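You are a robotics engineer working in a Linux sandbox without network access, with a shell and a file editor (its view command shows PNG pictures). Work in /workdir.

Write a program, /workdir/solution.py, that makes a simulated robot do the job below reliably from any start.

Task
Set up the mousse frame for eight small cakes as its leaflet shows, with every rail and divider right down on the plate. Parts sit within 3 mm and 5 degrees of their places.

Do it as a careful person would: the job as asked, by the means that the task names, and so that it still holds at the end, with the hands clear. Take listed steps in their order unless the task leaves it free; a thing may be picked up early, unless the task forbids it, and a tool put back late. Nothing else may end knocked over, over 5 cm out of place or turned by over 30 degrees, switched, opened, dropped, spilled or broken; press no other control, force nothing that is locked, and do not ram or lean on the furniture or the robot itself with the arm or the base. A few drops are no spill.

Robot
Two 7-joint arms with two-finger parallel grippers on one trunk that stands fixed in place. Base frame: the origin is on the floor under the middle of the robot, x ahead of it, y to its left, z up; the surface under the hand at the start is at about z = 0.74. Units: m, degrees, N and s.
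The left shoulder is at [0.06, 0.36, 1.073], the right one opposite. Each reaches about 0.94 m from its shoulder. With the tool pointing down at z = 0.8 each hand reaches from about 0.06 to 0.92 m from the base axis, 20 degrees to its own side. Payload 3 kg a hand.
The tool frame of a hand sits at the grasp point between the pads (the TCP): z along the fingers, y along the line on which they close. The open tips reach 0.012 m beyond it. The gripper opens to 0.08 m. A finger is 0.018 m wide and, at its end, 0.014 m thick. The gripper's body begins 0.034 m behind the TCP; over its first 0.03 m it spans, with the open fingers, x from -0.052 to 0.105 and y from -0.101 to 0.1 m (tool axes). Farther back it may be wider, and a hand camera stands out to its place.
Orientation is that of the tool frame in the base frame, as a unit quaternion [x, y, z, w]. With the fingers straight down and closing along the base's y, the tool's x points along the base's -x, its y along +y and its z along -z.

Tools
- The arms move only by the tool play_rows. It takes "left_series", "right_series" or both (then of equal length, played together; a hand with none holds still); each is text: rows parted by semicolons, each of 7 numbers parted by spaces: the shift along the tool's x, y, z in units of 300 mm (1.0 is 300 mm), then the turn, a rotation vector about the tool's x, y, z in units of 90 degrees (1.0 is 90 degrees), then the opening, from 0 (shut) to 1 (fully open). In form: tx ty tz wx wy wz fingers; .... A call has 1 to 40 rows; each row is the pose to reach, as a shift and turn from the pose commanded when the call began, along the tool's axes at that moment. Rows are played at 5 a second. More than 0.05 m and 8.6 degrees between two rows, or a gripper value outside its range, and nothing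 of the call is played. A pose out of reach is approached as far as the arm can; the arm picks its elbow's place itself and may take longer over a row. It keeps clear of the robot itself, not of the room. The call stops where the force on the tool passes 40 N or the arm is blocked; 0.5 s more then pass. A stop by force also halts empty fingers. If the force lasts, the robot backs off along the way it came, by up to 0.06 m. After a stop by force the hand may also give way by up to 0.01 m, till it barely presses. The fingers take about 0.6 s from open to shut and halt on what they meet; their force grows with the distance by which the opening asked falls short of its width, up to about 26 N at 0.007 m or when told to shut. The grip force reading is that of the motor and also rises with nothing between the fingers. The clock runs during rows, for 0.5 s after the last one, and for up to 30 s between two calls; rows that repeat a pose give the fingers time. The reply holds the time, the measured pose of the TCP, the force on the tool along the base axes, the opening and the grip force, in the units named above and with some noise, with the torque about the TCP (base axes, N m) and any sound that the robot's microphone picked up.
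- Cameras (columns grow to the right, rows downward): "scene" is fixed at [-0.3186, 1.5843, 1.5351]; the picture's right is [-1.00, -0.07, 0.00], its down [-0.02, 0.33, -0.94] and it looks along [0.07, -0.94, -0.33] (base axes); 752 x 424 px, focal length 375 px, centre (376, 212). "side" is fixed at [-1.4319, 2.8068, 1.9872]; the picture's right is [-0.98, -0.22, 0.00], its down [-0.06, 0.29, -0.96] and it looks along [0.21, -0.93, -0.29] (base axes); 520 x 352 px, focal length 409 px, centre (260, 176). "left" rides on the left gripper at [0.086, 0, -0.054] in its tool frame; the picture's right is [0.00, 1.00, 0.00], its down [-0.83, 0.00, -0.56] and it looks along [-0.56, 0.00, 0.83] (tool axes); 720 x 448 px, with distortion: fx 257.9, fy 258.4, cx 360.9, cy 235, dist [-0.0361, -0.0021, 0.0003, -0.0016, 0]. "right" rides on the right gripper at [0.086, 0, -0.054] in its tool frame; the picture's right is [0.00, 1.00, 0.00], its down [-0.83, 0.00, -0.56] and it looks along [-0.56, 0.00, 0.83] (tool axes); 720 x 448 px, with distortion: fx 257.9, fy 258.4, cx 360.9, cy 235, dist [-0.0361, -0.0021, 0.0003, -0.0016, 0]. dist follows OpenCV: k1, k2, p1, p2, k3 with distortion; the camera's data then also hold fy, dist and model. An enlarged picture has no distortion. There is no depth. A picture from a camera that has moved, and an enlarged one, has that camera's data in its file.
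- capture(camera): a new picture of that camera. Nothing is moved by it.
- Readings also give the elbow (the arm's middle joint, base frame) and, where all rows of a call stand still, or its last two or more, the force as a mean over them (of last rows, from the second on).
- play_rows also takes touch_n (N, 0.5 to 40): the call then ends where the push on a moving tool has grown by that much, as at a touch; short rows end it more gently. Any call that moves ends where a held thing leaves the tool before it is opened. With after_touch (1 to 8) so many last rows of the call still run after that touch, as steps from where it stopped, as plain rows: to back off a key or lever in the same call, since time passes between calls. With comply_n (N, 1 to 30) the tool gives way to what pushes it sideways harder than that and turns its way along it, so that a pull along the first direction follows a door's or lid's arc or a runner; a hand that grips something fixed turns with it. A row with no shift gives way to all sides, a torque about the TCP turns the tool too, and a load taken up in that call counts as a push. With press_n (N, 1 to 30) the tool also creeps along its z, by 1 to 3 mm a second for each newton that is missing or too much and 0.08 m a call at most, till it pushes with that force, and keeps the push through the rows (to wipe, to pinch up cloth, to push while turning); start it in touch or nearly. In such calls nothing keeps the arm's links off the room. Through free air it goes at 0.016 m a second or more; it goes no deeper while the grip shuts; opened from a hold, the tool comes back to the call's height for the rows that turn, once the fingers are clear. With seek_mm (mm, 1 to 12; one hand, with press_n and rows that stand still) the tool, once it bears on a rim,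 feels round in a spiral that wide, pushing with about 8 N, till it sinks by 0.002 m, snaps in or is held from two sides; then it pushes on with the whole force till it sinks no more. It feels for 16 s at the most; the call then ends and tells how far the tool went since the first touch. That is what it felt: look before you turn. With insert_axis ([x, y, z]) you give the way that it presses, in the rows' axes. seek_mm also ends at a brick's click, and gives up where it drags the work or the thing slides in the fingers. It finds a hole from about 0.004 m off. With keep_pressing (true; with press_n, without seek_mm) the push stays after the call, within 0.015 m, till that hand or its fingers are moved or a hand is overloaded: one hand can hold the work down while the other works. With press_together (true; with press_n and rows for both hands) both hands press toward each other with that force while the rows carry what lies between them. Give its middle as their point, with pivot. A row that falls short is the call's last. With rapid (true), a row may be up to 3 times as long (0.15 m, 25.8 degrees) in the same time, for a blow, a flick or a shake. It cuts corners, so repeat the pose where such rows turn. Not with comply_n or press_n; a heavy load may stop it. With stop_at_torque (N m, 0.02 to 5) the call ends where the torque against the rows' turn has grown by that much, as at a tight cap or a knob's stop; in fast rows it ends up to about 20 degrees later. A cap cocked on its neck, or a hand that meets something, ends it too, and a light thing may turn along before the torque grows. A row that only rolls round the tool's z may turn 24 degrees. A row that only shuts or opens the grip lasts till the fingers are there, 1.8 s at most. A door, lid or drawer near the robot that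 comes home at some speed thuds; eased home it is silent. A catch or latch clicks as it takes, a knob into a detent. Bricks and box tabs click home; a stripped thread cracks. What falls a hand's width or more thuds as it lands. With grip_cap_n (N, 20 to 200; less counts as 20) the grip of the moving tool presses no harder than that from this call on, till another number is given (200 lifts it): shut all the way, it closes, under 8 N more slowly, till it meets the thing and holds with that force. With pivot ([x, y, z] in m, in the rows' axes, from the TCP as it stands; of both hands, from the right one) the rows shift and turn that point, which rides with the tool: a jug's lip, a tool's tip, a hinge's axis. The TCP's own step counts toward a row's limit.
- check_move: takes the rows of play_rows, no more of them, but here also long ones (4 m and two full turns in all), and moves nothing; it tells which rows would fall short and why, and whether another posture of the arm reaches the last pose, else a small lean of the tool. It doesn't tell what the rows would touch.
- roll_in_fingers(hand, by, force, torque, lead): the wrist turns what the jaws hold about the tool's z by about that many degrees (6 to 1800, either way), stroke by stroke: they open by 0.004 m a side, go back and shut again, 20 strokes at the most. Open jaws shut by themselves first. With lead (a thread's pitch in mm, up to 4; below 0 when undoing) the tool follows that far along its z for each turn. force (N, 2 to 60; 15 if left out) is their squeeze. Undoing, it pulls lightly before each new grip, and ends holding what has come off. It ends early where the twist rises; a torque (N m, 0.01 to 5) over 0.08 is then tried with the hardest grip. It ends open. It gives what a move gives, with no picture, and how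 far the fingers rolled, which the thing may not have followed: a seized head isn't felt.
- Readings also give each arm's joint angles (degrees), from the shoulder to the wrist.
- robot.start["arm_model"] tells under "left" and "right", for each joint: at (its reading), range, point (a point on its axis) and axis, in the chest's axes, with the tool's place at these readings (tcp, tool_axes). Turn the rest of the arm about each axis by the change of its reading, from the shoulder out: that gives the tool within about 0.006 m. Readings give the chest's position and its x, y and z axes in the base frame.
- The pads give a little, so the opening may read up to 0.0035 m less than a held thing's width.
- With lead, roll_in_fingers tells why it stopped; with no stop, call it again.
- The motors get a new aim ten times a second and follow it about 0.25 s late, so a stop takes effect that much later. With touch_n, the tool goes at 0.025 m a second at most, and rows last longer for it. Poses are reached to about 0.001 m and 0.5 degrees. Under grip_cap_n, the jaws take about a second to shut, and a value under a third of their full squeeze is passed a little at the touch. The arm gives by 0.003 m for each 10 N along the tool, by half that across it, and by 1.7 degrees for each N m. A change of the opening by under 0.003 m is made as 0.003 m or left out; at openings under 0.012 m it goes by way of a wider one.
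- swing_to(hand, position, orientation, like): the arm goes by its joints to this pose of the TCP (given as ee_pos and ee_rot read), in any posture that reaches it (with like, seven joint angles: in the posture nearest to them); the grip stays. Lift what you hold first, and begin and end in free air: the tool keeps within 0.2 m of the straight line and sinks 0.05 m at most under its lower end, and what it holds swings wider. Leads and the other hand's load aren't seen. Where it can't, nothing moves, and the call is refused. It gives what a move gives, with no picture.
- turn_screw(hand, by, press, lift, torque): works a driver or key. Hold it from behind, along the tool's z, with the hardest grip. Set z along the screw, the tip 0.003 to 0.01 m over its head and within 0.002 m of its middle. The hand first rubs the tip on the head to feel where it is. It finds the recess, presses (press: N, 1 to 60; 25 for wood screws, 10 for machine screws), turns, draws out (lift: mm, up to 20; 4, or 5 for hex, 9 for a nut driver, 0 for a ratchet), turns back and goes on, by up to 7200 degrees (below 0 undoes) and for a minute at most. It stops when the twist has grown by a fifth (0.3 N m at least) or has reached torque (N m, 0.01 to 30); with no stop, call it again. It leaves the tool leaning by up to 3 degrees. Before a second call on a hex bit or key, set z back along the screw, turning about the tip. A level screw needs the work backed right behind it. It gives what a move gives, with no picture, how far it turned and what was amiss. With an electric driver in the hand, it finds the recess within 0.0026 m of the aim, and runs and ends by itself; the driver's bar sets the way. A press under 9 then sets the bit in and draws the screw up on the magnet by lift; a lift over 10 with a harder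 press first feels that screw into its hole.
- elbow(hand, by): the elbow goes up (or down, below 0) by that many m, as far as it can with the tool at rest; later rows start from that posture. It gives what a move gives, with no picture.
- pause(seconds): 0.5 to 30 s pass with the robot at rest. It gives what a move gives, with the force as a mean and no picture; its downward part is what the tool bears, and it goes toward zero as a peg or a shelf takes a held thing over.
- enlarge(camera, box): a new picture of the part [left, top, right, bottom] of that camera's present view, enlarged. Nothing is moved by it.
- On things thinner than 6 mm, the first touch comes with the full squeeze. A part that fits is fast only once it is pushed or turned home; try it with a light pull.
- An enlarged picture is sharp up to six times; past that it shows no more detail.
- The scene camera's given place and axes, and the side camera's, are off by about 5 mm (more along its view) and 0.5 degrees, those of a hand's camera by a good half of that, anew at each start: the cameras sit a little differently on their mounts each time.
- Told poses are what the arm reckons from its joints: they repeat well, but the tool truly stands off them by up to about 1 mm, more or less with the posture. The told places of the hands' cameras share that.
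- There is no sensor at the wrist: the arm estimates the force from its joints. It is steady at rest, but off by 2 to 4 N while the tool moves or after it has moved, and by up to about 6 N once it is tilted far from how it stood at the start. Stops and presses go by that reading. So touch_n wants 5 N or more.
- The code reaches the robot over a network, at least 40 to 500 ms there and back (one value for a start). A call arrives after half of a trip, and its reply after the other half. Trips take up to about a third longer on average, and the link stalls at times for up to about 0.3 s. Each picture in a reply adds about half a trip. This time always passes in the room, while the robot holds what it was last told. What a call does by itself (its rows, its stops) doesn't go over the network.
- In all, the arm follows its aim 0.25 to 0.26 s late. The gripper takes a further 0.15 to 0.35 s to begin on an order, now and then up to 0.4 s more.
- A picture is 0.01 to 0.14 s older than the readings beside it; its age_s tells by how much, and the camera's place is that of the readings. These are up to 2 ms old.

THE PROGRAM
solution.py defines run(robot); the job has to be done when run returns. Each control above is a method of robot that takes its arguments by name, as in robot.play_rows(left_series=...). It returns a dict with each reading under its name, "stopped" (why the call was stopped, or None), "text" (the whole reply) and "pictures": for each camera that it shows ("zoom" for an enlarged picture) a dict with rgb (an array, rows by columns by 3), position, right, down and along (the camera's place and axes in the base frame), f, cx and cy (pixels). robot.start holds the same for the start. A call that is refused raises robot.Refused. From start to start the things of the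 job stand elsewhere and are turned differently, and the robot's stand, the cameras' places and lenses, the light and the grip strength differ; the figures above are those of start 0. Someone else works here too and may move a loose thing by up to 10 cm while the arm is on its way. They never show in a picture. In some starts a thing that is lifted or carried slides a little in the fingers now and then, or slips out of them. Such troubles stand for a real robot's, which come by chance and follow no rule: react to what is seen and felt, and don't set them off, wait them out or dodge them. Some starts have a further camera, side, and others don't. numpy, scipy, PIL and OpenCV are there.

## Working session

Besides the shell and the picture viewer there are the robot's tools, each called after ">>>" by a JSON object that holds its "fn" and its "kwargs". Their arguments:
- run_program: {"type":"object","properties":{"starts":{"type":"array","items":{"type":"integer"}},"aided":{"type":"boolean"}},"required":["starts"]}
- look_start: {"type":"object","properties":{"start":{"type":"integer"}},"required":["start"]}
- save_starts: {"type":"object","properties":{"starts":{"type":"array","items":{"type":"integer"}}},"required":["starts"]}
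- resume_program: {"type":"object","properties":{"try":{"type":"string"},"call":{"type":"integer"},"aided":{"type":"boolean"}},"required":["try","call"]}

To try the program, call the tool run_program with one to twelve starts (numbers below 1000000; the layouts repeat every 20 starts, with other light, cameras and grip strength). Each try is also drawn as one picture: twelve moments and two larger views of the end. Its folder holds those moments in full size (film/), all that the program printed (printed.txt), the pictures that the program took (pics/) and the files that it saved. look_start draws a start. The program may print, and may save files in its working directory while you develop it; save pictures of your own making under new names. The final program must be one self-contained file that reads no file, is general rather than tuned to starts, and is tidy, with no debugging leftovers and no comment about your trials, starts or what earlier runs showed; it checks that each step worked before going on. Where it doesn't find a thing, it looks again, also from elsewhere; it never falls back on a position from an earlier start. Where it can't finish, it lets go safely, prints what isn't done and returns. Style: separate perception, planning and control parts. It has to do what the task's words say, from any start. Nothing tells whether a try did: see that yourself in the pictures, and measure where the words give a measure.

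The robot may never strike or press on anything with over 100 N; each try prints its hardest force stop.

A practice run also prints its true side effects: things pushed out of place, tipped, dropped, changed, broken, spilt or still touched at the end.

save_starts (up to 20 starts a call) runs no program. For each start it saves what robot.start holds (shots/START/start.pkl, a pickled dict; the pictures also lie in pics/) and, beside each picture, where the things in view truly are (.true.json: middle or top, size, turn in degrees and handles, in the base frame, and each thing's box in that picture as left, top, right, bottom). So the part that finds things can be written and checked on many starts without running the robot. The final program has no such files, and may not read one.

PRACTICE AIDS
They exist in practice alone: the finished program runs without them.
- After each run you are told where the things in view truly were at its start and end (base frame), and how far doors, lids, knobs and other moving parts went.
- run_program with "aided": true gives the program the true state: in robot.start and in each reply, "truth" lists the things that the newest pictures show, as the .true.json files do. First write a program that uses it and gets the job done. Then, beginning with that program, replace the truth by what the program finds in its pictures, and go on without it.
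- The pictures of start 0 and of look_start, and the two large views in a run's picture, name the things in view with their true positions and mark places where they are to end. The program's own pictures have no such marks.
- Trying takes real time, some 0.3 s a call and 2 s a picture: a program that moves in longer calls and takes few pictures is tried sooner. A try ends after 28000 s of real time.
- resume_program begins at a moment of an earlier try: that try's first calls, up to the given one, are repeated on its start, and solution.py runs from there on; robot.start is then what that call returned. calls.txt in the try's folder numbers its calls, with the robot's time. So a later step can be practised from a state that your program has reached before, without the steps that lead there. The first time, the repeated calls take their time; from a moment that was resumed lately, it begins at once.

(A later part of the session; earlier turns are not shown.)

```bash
        if around is None:
            return self.robot.capture(camera=self.side)["pictures"][self.side]
        lens = self.robot.start["pictures"][self.side]
        height, width = lens["rgb"].shape[:2]
        seen = carried(inv(self.pose @ self.camera.mount), around)
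        pixels = seen[:, :2] / seen[:, 2:] * lens["f"] + [lens["cx"], lens["cy"]]
        corners = np.clip([pixels.min(0) - 8, pixels.max(0) + 8], 0, [width, height])
        reply = self.robot.enlarge(camera=self.side, box=[int(v) for v in corners.ravel()])
        return reply["pictures"]["zoom"]


E
cat > src/7_job.py <<'E'
# ----------------------------------------------------------------------------
# The job
# ----------------------------------------------------------------------------

ATTEMPTS = 8
GRIP_FORCE = 20
TOUCH_FORCE = 8
PRESS_FORCE = 12


class Job:
    def __init__(self, robot):
        self.left, self.right = Arm(robot, "left"), Arm(robot, "right")
        self.scene = Scene()
        self.seats, self.filled = [], {}

    def other(self, arm):
        return self.right if arm is self.left else self.left

    def arms_for(self, thing):
        """Both arms, first the one on the thing's side of the plate."""
        beside = thing.pose[1, 3] - np.clip(self.scene.plate.pose[1, 3], -0.1, 0.1)
        on_left = beside > 0 if abs(beside) > 0.1 else thing.kind is RAIL
        return (self.left, self.right) if on_left else (self.right, self.left)

    # Moving

    def outline(self, arm, opening=None):
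        """The boxes of a hand and of what it holds, in its tool frame."""
        hand = hand_boxes(max(arm.gap, arm.opening) if opening is None else opening)
        return np.concatenate([hand] + [part.local @ part.shape.boxes
                                        for part in self.scene.held_by(arm)])

    def obstacles(self, arm):
        return self.scene.boxes(but=self.scene.held_by(arm))

    def check(self, arm, stopped=None):
        """Raises a setback if the hand has lost its part or was stopped."""
        for part in self.scene.held_by(arm):
            if arm.gap < 1.5 * MM or "left the tool" in (stopped or ""):
                self.let_fall(part)
                raise Setback(f"the {part.kind.name} slipped out of the fingers")
        if stopped:
            raise Setback(f"the {arm.side} arm was stopped")

    def let_fall(self, part):
        """Notes that a part is loose, somewhere under where it was."""
        part.put(None, shift(z=self.scene.table + 20 * MM - part.pose[2, 3]) @ levelled(part.pose))

    def travel(self, arm, goal, opening=None):
        """Goes to a pose by a clear way. Tells whether there was one."""
        boxes = self.outline(arm, None if opening is None else max(opening, arm.gap))
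        corners = plan_route(arm.pose, goal, arm.sign, boxes, self.obstacles(arm))
        if corners is None or not arm.reaches(*corners):
            return False
        other = self.other(arm)
        path = along_path(sweep(arm.pose, corners, arm.sign, 0.03), boxes)
        if not self.scene.held_by(other) and clearance(path, other.boxes) < 0.03:
            self.park(other)
        if opening is not None:
            arm.opening = opening
        self.check(arm, arm.move(*corners, step=0.03 if self.scene.held_by(arm) else 0.045))
        return True

    def park(self, arm):
        goal = shift(0.38, 0.42 * arm.sign, self.scene.table + 0.32) @ DOWN
        self.check(arm, arm.move(raised(arm.pose, goal[2, 3] - 0.08), goal))

    # Looking

    def look(self, arm, around=None):
        hands = np.concatenate([self.left.boxes, self.right.boxes])
        return View(arm.picture(around), arm.camera, hands)

    def go_to_one_of(self, arm, poses):
        """Takes the empty hand to the first of these poses that is free and in reach."""
        return any(clearance(pose @ hand_boxes(OPEN), self.obstacles(arm)) > 0.025
                   and self.travel(arm, pose, OPEN) for pose in poses)

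    def views_of(self, arm, target, stations):
        """A view from each station: aim to the side, heading, elevation and distance."""
        for aside, heading, elevation, distance in stations:
            poses = [viewpoint(arm.camera, target + Y * aside, heading * share, lower, farther)
                     for share, lower, farther in (
                         (1, elevation, distance), (0.7, elevation - 10, distance + 0.02),
                         (0.4, elevation - 20, distance + 0.06))]
            if self.go_to_one_of(arm, poses):
                yield self.look(arm)

    def overviews(self, arm):
        """Views over the table, beginning on the arm's own side."""
        for x, y in ((0.5, 0.2), (0.42, 0.0), (0.64, 0.16), (0.42, 0.36), (0.6, -0.1)):
            target = np.array([x, y * arm.sign, self.scene.table])
            yield from self.views_of(arm, target, [(0, 0, 86, 0.39)])

    def seek(self, arm, stand, name):
        """Looks over the table until the plate or a rack is found."""
        for view in self.overviews(arm):
            if self.scene.update_stand(stand, [view]):
                return view
        raise Unfinished(f"the {name} can't be found")

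    def calibrate(self, arm, views):
        """Views the plate from several sides to learn how the camera sits on the hand."""
        scene, sign = self.scene, arm.sign
        stations = [(0.1 * sign, 0, 84, 0.24), (0, -70 * sign, 62, 0.21), (-0.1 * sign, 0, 84, 0.24),
                    (0, 45 * sign, 62, 0.21), (0, 0, 48, 0.21)]
        for _ in range(3):
            views += self.views_of(arm, scene.plate.pose[:3, 3], stations)
            sightings = [(view, scene.find_stand(scene.plate, [view], tilt=1)) for view in views]
            sightings = [sighting for sighting in sightings if sighting[1] is not None]
            if len(sightings) >= 4:
                pose, disagreement = calibrate(*zip(*sightings))
                if disagreement < 5:
                    scene.plate.put(None, pose)
                    scene.table = pose[2, 3]
                    return
                arm.camera.correction = np.eye(4)
            views = [self.seek(arm, scene.plate, "plate")]
        raise Unfinished(f"the {arm.side} camera's views of the plate don't agree")

    def survey(self):
        scene = self.scene
        views = {arm: list(itertools.islice(self.overviews(arm), 1))
                 for arm in (self.left, self.right)}
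        if not any(scene.update_stand(scene.plate, seen) for seen in views.values()):
            self.seek(self.left, scene.plate, "plate")
        scene.update_leaflets(views[self.left] + views[self.right])
        for arm, kind in ((self.right, DIVIDER), (self.left, RAIL)):
            if not scene.update_stand(scene.racks[kind], views[arm]):
                self.seek(arm, scene.racks[kind], f"rack of {kind.name}s")
        for arm, kind in ((self.right, DIVIDER), (self.left, RAIL)):
            self.calibrate(arm, list(views[arm]))
            scene.update_stand(scene.racks[kind], views[arm])

    def watch(self, arm, seat):
        """Brings an idle hand to where its camera sees a seat from the side."""
        plate = self.scene.plate.pose
        poses = watch_points(arm.camera, arm.sign, plate @ seat.local, plate)
        there = any(norm(pose[:3, 3] - arm.pose[:3, 3]) < 0.015 for pose in poses)
        if not (there or self.go_to_one_of(arm, poses)):
            raise Setback("there is no free place to watch from")

    def views_of_seat(self, arm, seat):
        """The working hand's view and an enlarged one from the side, tied by the plate."""
        scene, watcher = self.scene, self.other(arm)
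        self.watch(watcher, seat)
        own = self.look(arm)
        if not scene.update_plate([own]):
            if not scene.update_plate([self.look(watcher)]):
                self.seek(watcher, scene.plate, "plate")
            raise Setback("the plate was not where it had been")
        space = np.array(list(itertools.product((-0.135, 0.135), (-0.08, 0.08), (0, 0.12))))
        side = self.look(watcher, carried(scene.plate.pose, space))
        scene.tie(side)
        return [own, side]

    def find_again(self, part):
        """Looks from three sides for a loose part, farther and farther afield."""
        scene = self.scene
        centre = part.pose[:3, 3].copy()
        for attempt, (aside, distance) in enumerate(((0, 0.22), (0, 0.3), (0.12, 0.3), (-0.12, 0.3))):
            arm = self.arms_for(part)[0]
            inward = -12 * arm.sign + 15 * (attempt % 2)
            stations = [(aside, inward + 48, 58, distance), (aside, inward - 48, 58, distance),
                        (aside, inward, 82, distance)]
            views = list(self.views_of(arm, centre, stations))[::-1]
            if len(views) >= 2:
                scene.take_stock(views)
                if scene.update_loose(part, views, distance + abs(aside)):
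                    return
        raise Unfinished(f"a {part.kind.name} that got away can't be found")

    # Taking

    def fetch(self, kind):
        """Gets a part of this kind into a hand, upright and held by its faces."""
        scene = self.scene
        parts = [part for part in scene.parts if part.kind is kind]
        for part in parts:
            if isinstance(part.holder, Arm):
                return part
        racked = sorted(scene.held_by(scene.racks[kind]),
                        key=lambda part: norm(part.pose[:3, 3] - scene.plate.pose[:3, 3]))
        loose = [part for part in parts if part.holder is None]
        for part in loose + racked:
            if part.holder is None:
                self.find_again(part)
            if self.pick_up(part):
                return part
        raise Setback(f"no {kind.name} can be gripped")

    def pick_up(self, part):
        """Tries the possible grips on a part. Tells whether one was in reach."""
        obstacles = self.scene.boxes(but=[part])
        for grips in (face_grips, edge_grips):
            grips = list(itertools.islice(grips(part, obstacles), 12))
            options = [(rank / 4 + 2 * order + self.awkwardness(arm, grip, part), order, rank)
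                       for order, arm in enumerate(self.arms_for(part))
                       for rank, grip in enumerate(grips)]
            for _, order, rank in sorted(options)[:10]:
                arm, grip = self.arms_for(part)[order], grips[rank]
                above = grip.pose @ shift(z=-0.05)
                if arm.reaches(above, grip.pose) and self.travel(arm, above, max(grip.opening, SLIT)):
                    self.grasp(arm, part, grip)
                    return True
        return False

    def awkwardness(self, arm, grip, part):
        cost = strain(grip.pose, arm.sign) ** 2
        if not grip.by_faces and (grip.pose[:3, 1] @ part.pose[:3, 2]) * arm.sign > 0:
            cost += 6
        return cost

    def grasp(self, arm, part, grip):
        """From just over a part: checks that it is there, grips it and lifts it."""
        scene, grip_on_part = self.scene, inv(part.pose) @ grip.pose
        before, view = part.pose, self.look(arm)
        if part.holder is None:
            seen = scene.update_part(part, [view], spread_of(1.5, 1.5, 1, 1, 0.3, 0.6))
        else:
            seen = (scene.update_stand(part.holder, [view])
                    and scene.update_part(part, [view], spread_of(2, 1, 0.3, 1, 0.1, 0.4)))
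        if not seen:
            self.lose_track(arm, part)
        if not alike(part.pose, before, 12 * MM):
            raise Setback(f"the {part.kind.name} was not where it had been")
        goal = part.pose @ grip_on_part
        arm.opening = grip.opening
        self.check(arm, arm.move(goal @ shift(z=-0.034)))
        arm.move(goal @ shift(z=0 if grip.by_faces else 1.5 * MM), step=0.01, touch_n=TOUCH_FORCE)
        short = (inv(arm.pose) @ goal)[2, 3]
        if short < (8 * MM if grip.by_faces else 2.5 * MM):
            arm.set_fingers(0, grip_cap_n=GRIP_FORCE if grip.by_faces else 200)
        width = 4 * MM if grip.by_faces else 40 * MM
        if not width - 3.6 * MM < arm.gap - 0.0 < width + 2 * MM or arm.gap < 1.5 * MM:
            arm.set_fingers(grip.opening)
            arm.move(arm.pose @ shift(z=-0.06))
            part.put(None, part.pose)
            raise Setback(f"the fingers missed the {part.kind.name}")
        part.put(arm, arm.pose @ shift(z=short) @ inv(grip_on_part))
        part.local = centred_in_fingers(part.local, grip.by_faces)
        lift = scene.table + FRAME_TOP + CARRY_GAP - lowest(part.boxes)
        self.check(arm, arm.move(shift(z=max(lift, 0.03)) @ arm.pose, step=0.02))
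        if not grip.by_faces:
            self.hand_over(arm, part)

    def lose_track(self, arm, part):
        """A part isn't where it was thought to be: its rack has moved, or it is loose."""
        rack = part.holder
        if rack is not None:
            before = rack.pose
            self.seek(arm, rack, f"rack of {part.kind.name}s")
            if alike(rack.pose, before):
                part.put(None, part.pose)
        raise Setback(f"the {part.kind.name} was not where it had been")

    def hand_over(self, giver, part):
        """Passes a part that is pinched across its width to the other hand's face grip."""
        taker = self.other(giver)
        self.park(taker)
        poses = sorted(handover_poses(part, self.scene.table),
                       key=lambda pose: round(strain(pose, giver.sign)))
        if not any(clearance(pose @ self.outline(giver), self.obstacles(giver)) > 0.045
                   and self.travel(giver, pose) for pose in poses):
            raise Setback("there is no room to pass the part from hand to hand")
        if not self.scene.update_held(part, [self.look(giver)]):
            raise Setback(f"the {part.kind.name} isn't seen in the fingers")
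        grip = min(taking_grips(part, giver.pose), key=lambda grip: strain(grip.pose, taker.sign))
        taker.opening = grip.opening
        self.check(taker, taker.move(grip.pose @ shift(z=-0.12), grip.pose @ shift(z=-0.04)))
        self.check(taker, taker.move(grip.pose, step=0.015))
        taker.set_fingers(0, grip_cap_n=GRIP_FORCE)
        if taker.gap < 1.5 * MM:
            taker.set_fingers(grip.opening)
            taker.move(grip.pose @ shift(z=-0.12))
            self.check(giver)
            raise Setback(f"the fingers missed the {part.kind.name}")
        part.put(taker, part.pose)
        part.local = centred_in_fingers(part.local, True)
        giver.set_fingers(60 * MM)
        self.check(giver, giver.move(giver.pose @ shift(z=-0.1)))
        self.park(giver)

    # Setting down

    def carry(self, part, target):
        """Brings a held part over a place, turned as it is to stand there."""
        arm = part.holder
        lift = shift(z=self.scene.table + FRAME_TOP + CARRY_GAP + 20 * MM - target[2, 3])
        tools = [lift @ target @ turn(z=half_turn) @ inv(part.local) for half_turn in (0, np.pi)]

        def cost(tool):
            cramped = clearance(tool @ hand_boxes(SLIT), self.obstacles(arm)) < 2 * MM
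            return strain(tool, arm.sign) + 3 * cramped

        return any(self.travel(arm, tool) for tool in sorted(tools, key=cost))

    def let_down(self, part, target, entry):
        """Lowers a part onto its place as far as the fingers can follow, and lets go.

        entry is the height over that place at which the part may first touch.
        """
        arm = part.holder
        goal = same_way(target, part.pose) @ inv(part.local)
        release = release_height(goal, self.obstacles(arm))
        start = shift(z=max(entry, release) + 4 * MM) @ goal
        self.check(arm, arm.move(start, step=0.02) or arm.settle(start))
        arm.move(shift(z=release - 0.5 * MM) @ goal, step=0.006, touch_n=TOUCH_FORCE)
        self.check(arm)
        if arm.pose[2, 3] - goal[2, 3] > max(release + 2.5 * MM, entry - 5 * MM):
            self.check(arm, arm.move(shift(z=0.025) @ start, step=0.02))
            raise Setback(f"the {part.kind.name} didn't go in")
        arm.set_fingers(6.5 * MM)
        arm.set_fingers(SLIT + 4 * MM)
        part.put(None, target)
        self.check(arm, arm.move(raised(arm.pose, self.scene.table + 0.14), step=0.025))

    def insert(self, part, seat):
        scene, arm = self.scene, part.holder
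        for _ in range(3):
            if not self.carry(part, scene.plate.pose @ seat.local):
                raise Setback(f"there is no way to the {seat.name}'s place")
            views = self.views_of_seat(arm, seat)
            if not scene.update_held(part, views):
                self.check(arm, arm.move(arm.pose))
                raise Setback(f"the {part.kind.name} isn't seen in the fingers")
            target = scene.plate.pose @ seat.local
            if alike(part.pose, shift(z=part.pose[2, 3] - target[2, 3]) @ target, 8 * MM, 4 * DEG):
                return self.let_down(part, target, 20 * MM if part.kind is RAIL else 40 * MM)
        raise Setback(f"the {part.kind.name} doesn't stay over its place")

    def press(self, arm, part, seat):
        """Pushes the higher end of a part down with a fingertip."""
        target = self.scene.plate.pose @ seat.local
        high_end = np.sign(same_way(part.pose, target)[2, 0])
        spot = target @ shift(high_end * (72 if part.kind is RAIL else 30) * MM, 0, 20 * MM + TIP)
        tools = [spot @ turn(z=half_turn) @ DOWN @ shift(y=6 * MM) for half_turn in (0, np.pi)]
        tool = min(tools, key=lambda tool: strain(tool, arm.sign))
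        above = shift(z=seating(part, target)[0] + 0.012) @ tool
        if self.travel(arm, shift(z=0.02) @ above, 0):
            self.check(arm, arm.move(above))
            arm.move(shift(z=-2 * MM) @ tool, step=0.006, touch_n=PRESS_FORCE)
            self.check(arm, arm.move(raised(arm.pose, self.scene.table + 0.14), step=0.025))

    def make_sure(self, arm, part, seat):
        """Checks that a part is right down in its seat, and presses it if it isn't."""
        scene = self.scene
        for presses_left in (2, 1, 0):
            views = self.views_of_seat(arm, seat)
            target = scene.plate.pose @ seat.local
            if not scene.update_set(part, views, target):
                break
            if is_seated(part, target):
                part.put(scene.plate, part.pose)
                return
            if presses_left and seating(part, target)[1]:
                self.press(arm, part, seat)
            else:
                break
        raise Setback(f"the {seat.name} isn't down in its place")

    def fill(self, seat):
        for _ in range(ATTEMPTS):
            try:
                part = self.fetch(seat.kind)
                arm = part.holder
                self.insert(part, seat)
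                self.make_sure(arm, part, seat)
                self.filled[part] = seat
                return
            except Setback as setback:
                print(f"{seat.name}: {setback}")
        raise Unfinished(f"the {seat.name} couldn't be set")

    def finish(self):
        for arm in (self.left, self.right):
            self.park(arm)

    def work(self):
        self.survey()
        self.seats = list(seats_in_order(self.scene))
        for seat in self.seats:
            self.fill(seat)


def run(robot):
    job = Job(robot)
    try:
        job.work()
        print("The frame is set up.")
    except (Unfinished, Setback, robot.Refused) as reason:
        print(f"Not done: {reason}.")
    job.finish()
E
python - <<'E'
from ed import *
rep('1_geometry.py','import copy\n','import collections\nimport copy\n')
f='4_scene.py'
fn(f,'update_plate','''
    def update_plate(self, views):
        """Takes the plate's pose from the first view that shows it and ties the others to that."""
        for i, view in enumerate(views):
            if self.update_stand(self.plate, [view]):
                self.table = self.plate.pose[2, 3]
                for later in views[i + 1:]:
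                    self.tie(later)
                return True
        return False

    def tie(self, view):
        """Shifts a view by the arm's small error, so that it agrees on the plate."""
        pose = self.find_stand(self.plate, [view])
        if pose is not None and alike(pose, self.plate.pose, 8 * MM):
            view.anchor = self.plate.pose @ inv(pose) @ view.anchor

    def take_stock(self, views):
        """Brings up to date whatever a falling part may have pushed."""
        self.update_plate(views)
        for rack in self.racks.values():
            pose = self.find_stand(rack, views)
            if pose is not None and alike(pose, rack.pose, 0.12, 40 * DEG):
                rack.put(None, pose)
                for part in self.held_by(rack):
                    self.update_part(part, views, spread_of(1, 1, 0.3, 3, 0.2, 0.3))
''')
rep('5_planning.py','def handover_poses(','''def centred_in_fingers(local, by_faces):
    """A part's pose in the tool frame once the closing pads have squared it up."""
    squeezed = local[:3, 1 if by_faces else 2]
    axis = np.cross(squeezed, Y * np.sign(squeezed[1]))
    squared = turn(*unit(axis) * np.arcsin(norm(axis))) @ local
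    squared[1, 3] = 0
    return squared


def handover_poses(''')
E
cat > hook.py <<'E'


# ---- development only
import pickle, time, traceback
_notes=open('notes.txt','w')
def note(*a): print(*a,file=_notes,flush=True)
def F(a): return '['+' '.join('%.1f'%x for x in a)+']'
U=spread_of(1,1,1,1,1,1)
class Recorder:
    def __init__(s, robot):
        s._r=robot; s.start=robot.start; s.Refused=robot.Refused; s._f=open('log.pkl','wb'); s.n=0; s.tag=None; s.truth=[]
        s._dump('start',{},robot.start)
    def _dump(s,name,kw,rep):
        rep=dict(rep); pics={}
        if rep.get('truth'): s.truth=rep['truth']
        for c,p in rep.get('pictures',{}).items():
            if c not in ('left','right','zoom'): continue
            p=dict(p); p['rgb']=cv2.imencode('.png',np.ascontiguousarray(p['rgb']))[1]; pics[c]=p
        rep['pictures']=pics
        pickle.dump((s.n,name,kw,rep,s.tag),s._f); s._f.flush()
    def __getattr__(s,name):
        f=getattr(s._r,name)
        def call(**kw):
            rep=f(**kw); s.n+=1; s._dump(name,kw,rep)
            if rep.get('stopped'): note('  %d stop'%s.n,rep['stopped'][:90])
            if name=='check_move' and 'fall short' in rep['text']: note('  %d'%s.n,rep['text'][:110])
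            return rep
        return call
REC=None
def wrap(cls,name,after):
    f=getattr(cls,name)
    def g(self,*a,**k):
        r=f(self,*a,**k); after(self,r,*a,**k); return r
    setattr(cls,name,g)
_sup=support; LAST=[None]
def support(*a,**k):
    LAST[0]=_sup(*a,**k); return LAST[0]
def S(): return '%.2f/%d'%LAST[0] if LAST[0] else '-'
def terr(part):
    c=[t for t in REC.truth if part.kind.name in t['name']]
    if not c: return ''
    t=min(c,key=lambda t:norm(t['centre']-part.pose[:3,3])); return 'T'+F((part.pose[:3,3]-t['centre'])*1000)+' tilt %d'%t['tilt']
wrap(Scene,'find_stand',lambda s,r,st,*a,**k: (r is None or LAST[0][0]<(0.58 if st is s.plate else 0.47)) and note('  %d stand'%REC.n,'plate' if st is s.plate else 'rack',r is not None,S()))
wrap(Scene,'update_leaflets',lambda s,r,*a: note('leaflets',[F([*(l.pose@shift(x=.0965))[:2,3]*100,yaw_of(l.pose)/DEG-90]) for l in s.leaflets]))
wrap(Scene,'update_held',lambda s,r,p,*a: note('  %d held'%REC.n,r,S(),F(step_of(same_way(p.local@turn(x=np.pi),np.eye(4)))/U),terr(p)))
wrap(Scene,'update_set',lambda s,r,p,v,seat: note('  %d set'%REC.n,r,S(),F(step_of(inv(seat)@same_way(p.pose,seat))/U),'h %.1f'%(seating(p,seat)[0]*1000),terr(p)))
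wrap(Scene,'update_loose',lambda s,r,p,*a: note('  %d loose'%REC.n,r,S(),F(p.pose[:3,3]*1000),'yaw %.0f tilt %.0f'%(yaw_of(p.pose)/DEG,np.arccos(p.pose[2,2])/DEG),terr(p)))
wrap(Scene,'update_part',lambda s,r,p,*a: (not r or LAST[0][0]<.47) and note('  %d part'%REC.n,r,S(),terr(p)))
wrap(Job,'calibrate',lambda s,r,arm,*a: note('cal',arm.side,F(step_of(arm.camera.correction)/U*[1,1,1,10,10,10]),'table %.4f'%s.scene.table))
wrap(Job,'press',lambda s,r,*a: note('  %d pressed'%REC.n))
_fill=Job.fill
def fill(s,seat): note(REC.n,seat.name); _fill(s,seat)
Job.fill=fill
_print=print
def print(*a,**k):
    if 'file' in k: return _print(*a,**k)
    note(REC.n,'>>',*a); _print(*a)
_run=run
try: exec(open('/workdir/dev/inject.py').read())
except FileNotFoundError: pass
def run(robot):
    global REC
    REC=Recorder(robot); t=time.process_time()
    try: _run(REC)
    except Exception: note(traceback.format_exc()); raise
    note('cpu %.0f'%(time.process_time()-t))
E
sed -i '/^try: exec(open/,/^except FileNotFoundError/d' hook.py; : > inject.py
sed -i 's/cat sol.py hook.py >/cat sol.py hook.py inject.py >/' build.sh
./build.sh dev; python -c "import sol"; wc -l sol.py
```

```text
1524 sol.py
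```

>>> {"fn": "run_program", "kwargs": {"starts": [1], "aided": true}}

```text
start 1: the program ran to its end; ended at 276 s after 221 calls; force stops 0; side effects: none; picture: runs/009_start1/film.png
truly, at the start (base frame, m): mousse frame plate middle [0.435, 0.083, 0.754], turned 5.0 degrees; long silver rail middle [0.368, 0.322, 0.766], turned 25.0 degrees; long silver rail middle [0.383, 0.29, 0.766], turned 25.0 degrees; long silver rail middle [0.399, 0.257, 0.766], turned 25.0 degrees; teal divider middle [0.508, -0.075, 0.766], turned 36.0 degrees; teal divider middle [0.53, -0.104, 0.766], turned 36.0 degrees; teal divider middle [0.551, -0.132, 0.766], turned 36.0 degrees; teal divider middle [0.572, -0.161, 0.766], turned 36.0 degrees; teal divider middle [0.594, -0.19, 0.766], turned 36.0 degrees; short drying rack middle [0.551, -0.132, 0.749], turned -54.0 degrees; long drying rack middle [0.383, 0.29, 0.749], turned -65.0 degrees; blue bridge bar middle [0.475, -0.43, 0.744], turned -90.0 degrees; red knob middle [0.54, -0.45, 0.754], turned 90.0 degrees; frame leaflet middle [0.793, 0.076, 0.873], turned -95.0 degrees; strainer disc middle [0.36, -0.45, 0.752], turned -90.0 degrees
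truly, at the end (base frame, m): mousse frame plate middle [0.435, 0.083, 0.754], turned 5.0 degrees; long silver rail middle [0.43, 0.134, 0.769], turned 5.0 degrees; long silver rail middle [0.439, 0.031, 0.769], turned 5.0 degrees; long silver rail middle [0.435, 0.083, 0.769], turned 5.0 degrees; teal divider middle [0.434, 0.082, 0.769], turned 95.0 degrees; teal divider middle [0.386, 0.079, 0.769], turned 95.0 degrees; teal divider middle [0.482, 0.087, 0.769], turned 95.0 degrees; teal divider middle [0.339, 0.075, 0.769], turned 95.0 degrees; teal divider middle [0.531, 0.09, 0.769], turned 95.0 degrees; strainer disc middle [0.36, -0.45, 0.752], turned -90.0 degrees; blue bridge bar middle [0.475, -0.43, 0.744], turned -90.0 degrees; long drying rack middle [0.383, 0.29, 0.749], turned -65.0 degrees; red knob middle [0.54, -0.45, 0.754], turned 90.0 degrees; glaze depositor middle [0.405, -0.64, 0.842], turned -90.0 degrees
The frame is set up.
```

```bash
cd /workdir; cat runs/009_start1/notes.txt | cut -c1-170
```

```text
leaflets ['[79.3 7.1 -94.7]', '[76.3 -57.7 -90.0]']
cal right [2.4 2.4 -0.9 3.1 -0.2 -0.4] table 0.7399
cal left [1.8 -3.3 -0.9 -2.7 1.7 -1.1] table 0.7395
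38 middle rail
  52 held True 0.65/298 [0.4 0.3 9.6 -0.1 0.0 0.2] T[-1.0 -0.5 0.2] tilt 0
  57 stop stopped in row 5 (left hand): the force on the tool changed by as much as was asked; the c
  62 set True 0.62/457 [0.1 0.4 0.4 1.2 -0.0 -0.0] h 0.4 T[-0.8 -0.4 -0.4] tilt 0
62 outer rail
  74 held True 0.71/264 [-1.3 -0.1 8.4 -0.3 -0.4 0.2] T[-0.4 -0.7 -0.1] tilt 1
  84 set True 0.67/460 [-0.5 -0.1 0.3 0.8 -0.0 -0.1] h 0.4 T[-0.2 -0.8 -0.0] tilt 0
84 outer rail
  96 held True 0.69/295 [0.5 -0.2 1.5 -0.9 0.3 0.2] T[-0.4 -0.2 -0.0] tilt 0
  103 set True 0.62/419 [0.4 -0.0 0.2 0.5 0.0 -0.0] h 0.3 T[-0.6 -0.2 0.3] tilt 0
103 middle divider
  115 left hand would fall short: row 3, 4, 5 (row 3: joint 2, 4 at its end (1 is at the shoulder); short by 0.05 m 
  116 left hand would fall short: row 4, 5, 6 (row 4: joint 2, 4 at its end (1 is at the shoulder); short by 0.042 m
  117 left hand would fall short: row 5, 6 (row 5: joint 2, 4 at its end (1 is at the shoulder); short by 0.019 m an
  121 held True 0.79/182 [1.0 -0.3 8.4 0.1 0.7 0.1] T[1.0 -1.4 1.3] tilt 0
  131 set True 0.85/190 [-0.3 0.3 0.7 -0.2 -0.0 -0.3] h 0.8 T[1.2 -0.7 0.7] tilt 0
131 inner divider
  143 held True 0.73/158 [1.2 -0.4 7.3 0.2 -0.1 0.4] T[0.6 -0.6 1.0] tilt 0
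  153 set True 0.85/171 [0.2 0.4 0.3 0.1 0.1 -0.1] h 0.4 T[1.4 -0.7 0.2] tilt 0
153 inner divider
  165 held True 0.66/178 [0.8 -0.6 6.4 0.3 0.5 0.1] T[0.2 -0.4 1.4] tilt 0
  175 set True 0.81/195 [-0.0 0.0 0.6 -0.3 0.0 -0.1] h 0.7 T[1.2 -1.2 0.5] tilt 0
175 outer divider
  187 held True 0.70/161 [0.3 -0.7 10.7 0.2 -0.5 0.3] T[0.8 -1.0 -0.6] tilt 1
  197 set True 0.86/170 [-0.2 0.5 0.4 0.2 0.0 0.2] h 0.4 T[0.4 -0.4 0.3] tilt 0
197 outer divider
  209 held True 0.71/175 [0.3 -0.5 0.7 0.4 0.6 0.1] T[0.5 -0.7 0.8] tilt 0
  219 set True 0.86/194 [-0.5 -0.4 0.4 -0.3 -0.0 0.0] h 0.5 T[0.4 -0.5 0.0] tilt 0
219 >> The frame is set up.
cpu 34
```

```bash
cd /workdir/dev; wc -l src/*.py hook.py inject.py; cat build.sh; cat src/1_geometry.py src/2_models.py
```

```text
  121 src/1_geometry.py
  168 src/2_models.py
  402 src/3_perception.py
  143 src/4_scene.py
  214 src/5_planning.py
   82 src/6_control.py
  394 src/7_job.py
   64 hook.py
    0 inject.py
 1588 total
#!/bin/sh
# build.sh [dev]
cd /workdir/dev
cat src/*.py > sol.py
if [ "$1" = dev ]; then cat sol.py hook.py inject.py > ../solution.py; elif [ "$1" = final ]; then cp sol.py ../solution.py; fi
"""Sets up the mousse frame: three rails and five dividers, in the leaflet's order.

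The sections are geometry, models of the things, perception, planning, control
and the job itself. Lengths are in metres, angles in radians, and poses are
4 x 4 matrices in the base frame unless a name says otherwise.
"""
import collections
import copy
import itertools

import cv2
import numpy as np
from scipy.optimize import least_squares
from scipy.spatial import cKDTree
from scipy.spatial.transform import Rotation

MM = 0.001
DEG = np.pi / 180
inv = np.linalg.inv
norm = np.linalg.norm


# ----------------------------------------------------------------------------
# Geometry
# ----------------------------------------------------------------------------

def pose_of(step):
    """Poses from steps (..., 6): a shift and a rotation vector."""
    step = np.array(step, float)
    pose = np.zeros(step.shape[:-1] + (4, 4))
    turns = Rotation.from_rotvec(step[..., 3:].reshape(-1, 3)).as_matrix()
    pose[..., :3, :3] = turns.reshape(step.shape[:-1] + (3, 3))
    pose[..., :3, 3] = step[..., :3]
    pose[..., 3, 3] = 1
    return pose


def step_of(pose):
    return np.r_[pose[:3, 3], Rotation.from_matrix(pose[:3, :3]).as_rotvec()]


def shift(x=0.0, y=0.0, z=0.0):
    return pose_of([x, y, z, 0, 0, 0])


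def turn(x=0.0, y=0.0, z=0.0):
    return pose_of([0, 0, 0, x, y, z])


def spread_of(*mm_and_degrees):
    return np.array(mm_and_degrees) * [MM, MM, MM, DEG, DEG, DEG]


def carried(pose, points):
    return points @ pose[:3, :3].T + pose[:3, 3]


def unit(vectors):
    return vectors / np.maximum(norm(vectors, axis=-1, keepdims=True), 1e-12)


def yaw_of(pose):
    return np.arctan2(pose[1, 0], pose[0, 0])


def levelled(pose):
    return pose_of([*pose[:3, 3], 0, 0, yaw_of(pose)])


def same_way(pose, other):
    """Of a pose and its twin turned end for end, the one that points as the other does."""
    return pose if pose[:3, 0] @ other[:3, 0] >= 0 else pose @ turn(z=np.pi)


def wrapped(angle):
    return (angle + np.pi) % (2 * np.pi) - np.pi


def box(x, y, z):
    """The map from the cube [-1, 1]^3 to a box with these ranges in mm."""
    ranges = np.array([x, y, z]) * MM
    return shift(*ranges.mean(1)) @ np.diag([*np.ptp(ranges, axis=1) / 2, 1])


def hidden(points, eye, boxes):
    """Tells for each point whether a box stands between it and the eye."""
    half = norm(boxes[:, :3, :3], axis=1)
    to_cube = inv(boxes)[:, :3] * (half / (half - 0.4 * MM))[:, :, None]
    start = (to_cube @ np.append(eye, 1))[:, :, None]
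    ray = to_cube[:, :, :3] @ (points - eye).T
    ray[np.abs(ray) < 1e-9] = 1e-9
    low, high = (-1 - start) / ray, (1 - start) / ray
    enters = np.minimum(low, high).max(1)
    leaves = np.maximum(low, high).min(1)
    return ((enters < leaves) & (enters < 1) & (enters > 0)).any(0)


def clearance(these, those, enough=0.05):
    """The least gap between two sets of boxes, below zero where they overlap."""
    def bounds(boxes):
        return boxes[:, :3, 3], np.abs(boxes[:, :3, :3]).sum(2)

    (middles, halves), (other_middles, other_halves) = bounds(these), bounds(those)
    rough = np.abs(middles[:, None] - other_middles) - halves[:, None] - other_halves
    i, j = np.nonzero(rough.max(2) < enough)
    if not len(i):
        return enough
    sides = np.concatenate([these[i, :3, :3], those[j, :3, :3]], 2)
    axes = unit(sides.swapaxes(1, 2))
    crossed = np.cross(axes[:, :3, None], axes[:, None, 3:]).reshape(-1, 9, 3)
    axes = np.concatenate([axes, unit(crossed)], 1)
    apart = np.abs(axes @ (these[i] - those[j])[:, :3, 3:])[..., 0]
    gaps = apart - np.abs(axes @ sides).sum(2)
    gaps[norm(axes, axis=2) < 0.5] = -np.inf
    return min(enough, gaps.max(1).min())


def lowest(boxes):
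    return (boxes[:, 2, 3] - np.abs(boxes[:, 2, :3]).sum(1)).min()


# ----------------------------------------------------------------------------
# Models of the things and of the hand (figures in mm)
# ----------------------------------------------------------------------------

EDGE, LINE, PLAIN, TEAL, RED = range(5)
X, Y, Z = np.eye(3)


class Shape:
    """Boxes that a thing fills, and sample points that tell how it looks.

    A sample is a row: place, direction of its edge, the outward normals of the
    two faces there, cue and weight. A line is a long edge by which a search may
    begin: its direction, its offset to the side, its height and half its length.
    """

    def __init__(self):
        self.samples = np.zeros((0, 14))
        self.boxes = np.zeros((0, 4, 4))
        self.lines = []

    points = property(lambda self: self.samples[:, :3])
    cues = property(lambda self: self.samples[:, 12].astype(int))

    def add_box(self, x, y, z):
        self.boxes = np.concatenate([self.boxes, [box(x, y, z)]])

    def add_edge(self, a, b, normal, other_normal, cue=EDGE, spacing=5.0):
        a, b = np.array(a, float), np.array(b, float)
        count = max(1, round(norm(b - a) / spacing))
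        rows = [[*(a + (b - a) * (i + 0.5) / count) * MM, *unit(b - a),
                 *normal, *other_normal, cue, 1] for i in range(count)]
        self.samples = np.concatenate([self.samples, rows])

    def add_patch(self, xs, ys, zs, normal, cue):
        rows = [[*np.array(point) * MM, *X, *normal, *normal, cue, 1]
                for point in itertools.product(xs, ys, zs)]
        self.samples = np.concatenate([self.samples, rows])

    def add_prism(self, outline, across, axis, depths, spacings, foot=True):
        """Edges of an anticlockwise outline (across, z), drawn out along an axis."""
        corners = np.array([u * across + v * Z for u, v in outline], float)
        sides = np.roll(corners, -1, 0) - corners
        normals = unit(np.cross(sides, np.cross(across, Z)))
        for i, (corner, side, normal) in enumerate(zip(corners, sides, normals)):
            if foot or i > 1:
                self.add_edge(corner + depths[0] * axis, corner + depths[1] * axis,
                              normal, normals[i - 1], spacing=spacings[1])
            if foot or i > 0:
                for depth, face in zip(depths, (-axis, axis)):
                    start = corner + depth * axis
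                    self.add_edge(start, start + side, normal, face, spacing=spacings[0])

    def add_shape(self, shape, pose):
        samples = shape.samples.copy()
        samples[:, :12] = (samples[:, :12].reshape(-1, 3) @ pose[:3, :3].T).reshape(-1, 12)
        samples[:, :3] += pose[:3, 3]
        self.samples = np.concatenate([self.samples, samples])
        self.boxes = np.concatenate([self.boxes, pose @ shape.boxes])

    def add_comb(self, across, axis, depths, half, heights, slots, root, spacings=(5, 5),
                 foot=True):
        """A wall with chamfered slots that reach from its top down to the root."""
        low, top = heights
        outline = [(-half, low), (half, low), (half, top)]
        for u in sorted(slots, reverse=True):
            outline += [(u + 4.5, top), (u + 2.5, top - 3), (u + 2.5, root),
                        (u - 2.5, root), (u - 2.5, top - 3), (u - 4.5, top)]
        self.add_prism(outline + [(-half, top)], across, axis, depths, spacings, foot)
        walls = [-half, *(u + side for u in sorted(slots) for side in (-2.5, 2.5)), half]
        blocks = [(span, (root, top)) for span in zip(walls[::2], walls[1::2])]
        for span, height in blocks + [((-half, half), (low, root))] * (root > low):
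            self.add_box(*((span, depths) if across[0] else (depths, span)), height)


class Kind:
    """A rail or a divider: x along it, y through it, z up as it stands in the frame."""

    def __init__(self, name, half, notches, notches_up, cue, rack_half, comb, places):
        self.name, self.half, self.cue = name, half * MM, cue
        self.notches = np.array(notches) * MM
        blade = Shape()
        blade.add_comb(X, Y, (-2, 2), half, (-20, 20), notches, -0.5, (5, 2))
        walls = sorted([-half, half, *notches])
        middles = [a + (b - a) * k for a, b in zip(walls, walls[1:]) if b - a > 20
                   for k in ((0.3, 0.5, 0.7) if b - a > 30 else (0.5,))]
        for side in (-1, 1):
            blade.add_patch(middles, [2 * side], [-11, 0, 11], side * Y, cue)
        if cue == TEAL:
            blade.add_patch(np.linspace(4 - half, half - 4, 12), [0], [-20], -Z, cue)
        self.shape = Shape()
        self.shape.add_shape(blade, turn(x=0 if notches_up else np.pi))
        self.rack = make_rack(rack_half, comb, places)
        self.rack.lines += [(0, y, 46, half) for y in places]
        self.in_rack = [shift(0, y * MM, 26 * MM) for y in places]


def make_rack(half, comb, places):
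    rack = Shape()
    rack.add_prism([(-half, 0), (half, 0), (half, 6), (-half, 6)], Y, X,
                   (-comb[1], comb[1]), (8, 8), foot=False)
    rack.add_box((-comb[1], comb[1]), (-half, half), (0, 6))
    for depths in (comb, (-comb[1], -comb[0])):
        rack.add_comb(Y, X, depths, half, (6, 18), places, 6, foot=False)
        rack.lines += [(np.pi / 2, depth, 18, half) for depth in depths]
    return rack


def make_plate():
    """The plate: x along the rails, origin on the table under its middle."""
    plate = Shape()
    plate.add_prism([(-76, 0), (76, 0), (76, 9), (-76, 9)], Y, X, (-132, 132), (12, 12),
                    foot=False)
    plate.add_box((-132, 132), (-76, 76), (0, 9))
    for side in (-1, 1):
        plate.add_comb(Y, X, sorted((106 * side, 121 * side)), 70, (9, 29),
                       (-52, 0, 52), 9, foot=False)
        stop = sorted((121 * side, 129 * side))
        plate.add_box(stop, (-70, 70), (9, 29))
        plate.lines += [(0, 70 * side, 9.7, 102), (np.pi / 2, 102 * side, 9.7, 70),
                        (np.pi / 2, 121 * side, 29, 70)]
        plate.add_edge((129 * side, -70, 29), (129 * side, 70, 29), Z, side * X)
    outlines = [(0, 0, 102, 70, EDGE)]
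    outlines += [(x, y, 15.68, 17.68, LINE) for x in (-72, -24, 24, 72) for y in (-26, 26)]
    for x, y, dx, dy, cue in outlines:
        for side in (-1, 1):
            plate.add_edge((x + side * dx, y - dy + 2, 9.7), (x + side * dx, y + dy - 2, 9.7),
                           Z, Z, cue, spacing=7)
            plate.add_edge((x - dx + 2, y + side * dy, 9.7), (x + dx - 2, y + side * dy, 9.7),
                           Z, Z, cue, spacing=7)
    plate.samples[plate.cues == LINE, 13] = 5
    plate.add_patch(np.linspace(-96, 96, 9), (-63, -34, -18, 18, 34, 63), [9.7], Z, RED)
    return plate


def make_leaflet():
    """A leaflet that leans back on its stand: origin under its lower edge, x behind it."""
    sheet, leaflet = Shape(), Shape()
    sheet.add_box((0, 4), (-212, 212), (0, 299))
    for height in (4, 12):
        sheet.add_edge((0, -210, height), (0, 210, height), -X, -X, spacing=8)
    for y in (-210, -101.5, 0, 101.5, 210):
        sheet.add_edge((0, y, 14), (0, y, 150), -X, -X, spacing=8)
    sheet.add_patch([0], np.linspace(-180, 180, 16), [24], -X, PLAIN)
    leaflet.add_shape(sheet, turn(y=27 * DEG))
    leaflet.add_box((70, 195), (-212, 212), (0, 120))
    leaflet.lines = [(side * np.pi / 2, 0, 3, 210) for side in (-1, 1)]
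    return leaflet


def hand_boxes(opening):
    """Fingers, body, camera and wrist of a hand in its tool frame."""
    gap = opening / MM / 2
    fingers = [box(x, sorted(side * (gap + np.array(y))), z) for side in (-1, 1)
               for x, y, z in (((-9, 9), (0, 14), (-9, 12)), ((-10, 10), (6, 21), (-19, -9)),
                               ((-11, 11), (12, 27), (-34, -19)))]
    return np.array(fingers + [
        box((-24, 24), (-101, 101), (-112, -34)), box((-52, -24), (-17, 17), (-82, -44)),
        box((66, 110), (-15, 15), (-84, -48)), box((24, 70), (-6, 6), (-100, -64)),
        box((-46, 46), (-46, 46), (-260, -112))])


RAIL = Kind("rail", 120, (-96, -48, 0, 48, 96), True, PLAIN, 54, (66, 78), (-36, 0, 36))
DIVIDER = Kind("divider", 68, (-52, 0, 52), False, TEAL, 90, (28, 40), (-72, -36, 0, 36, 72))
PLATE = make_plate()
LEAFLET = make_leaflet()
```

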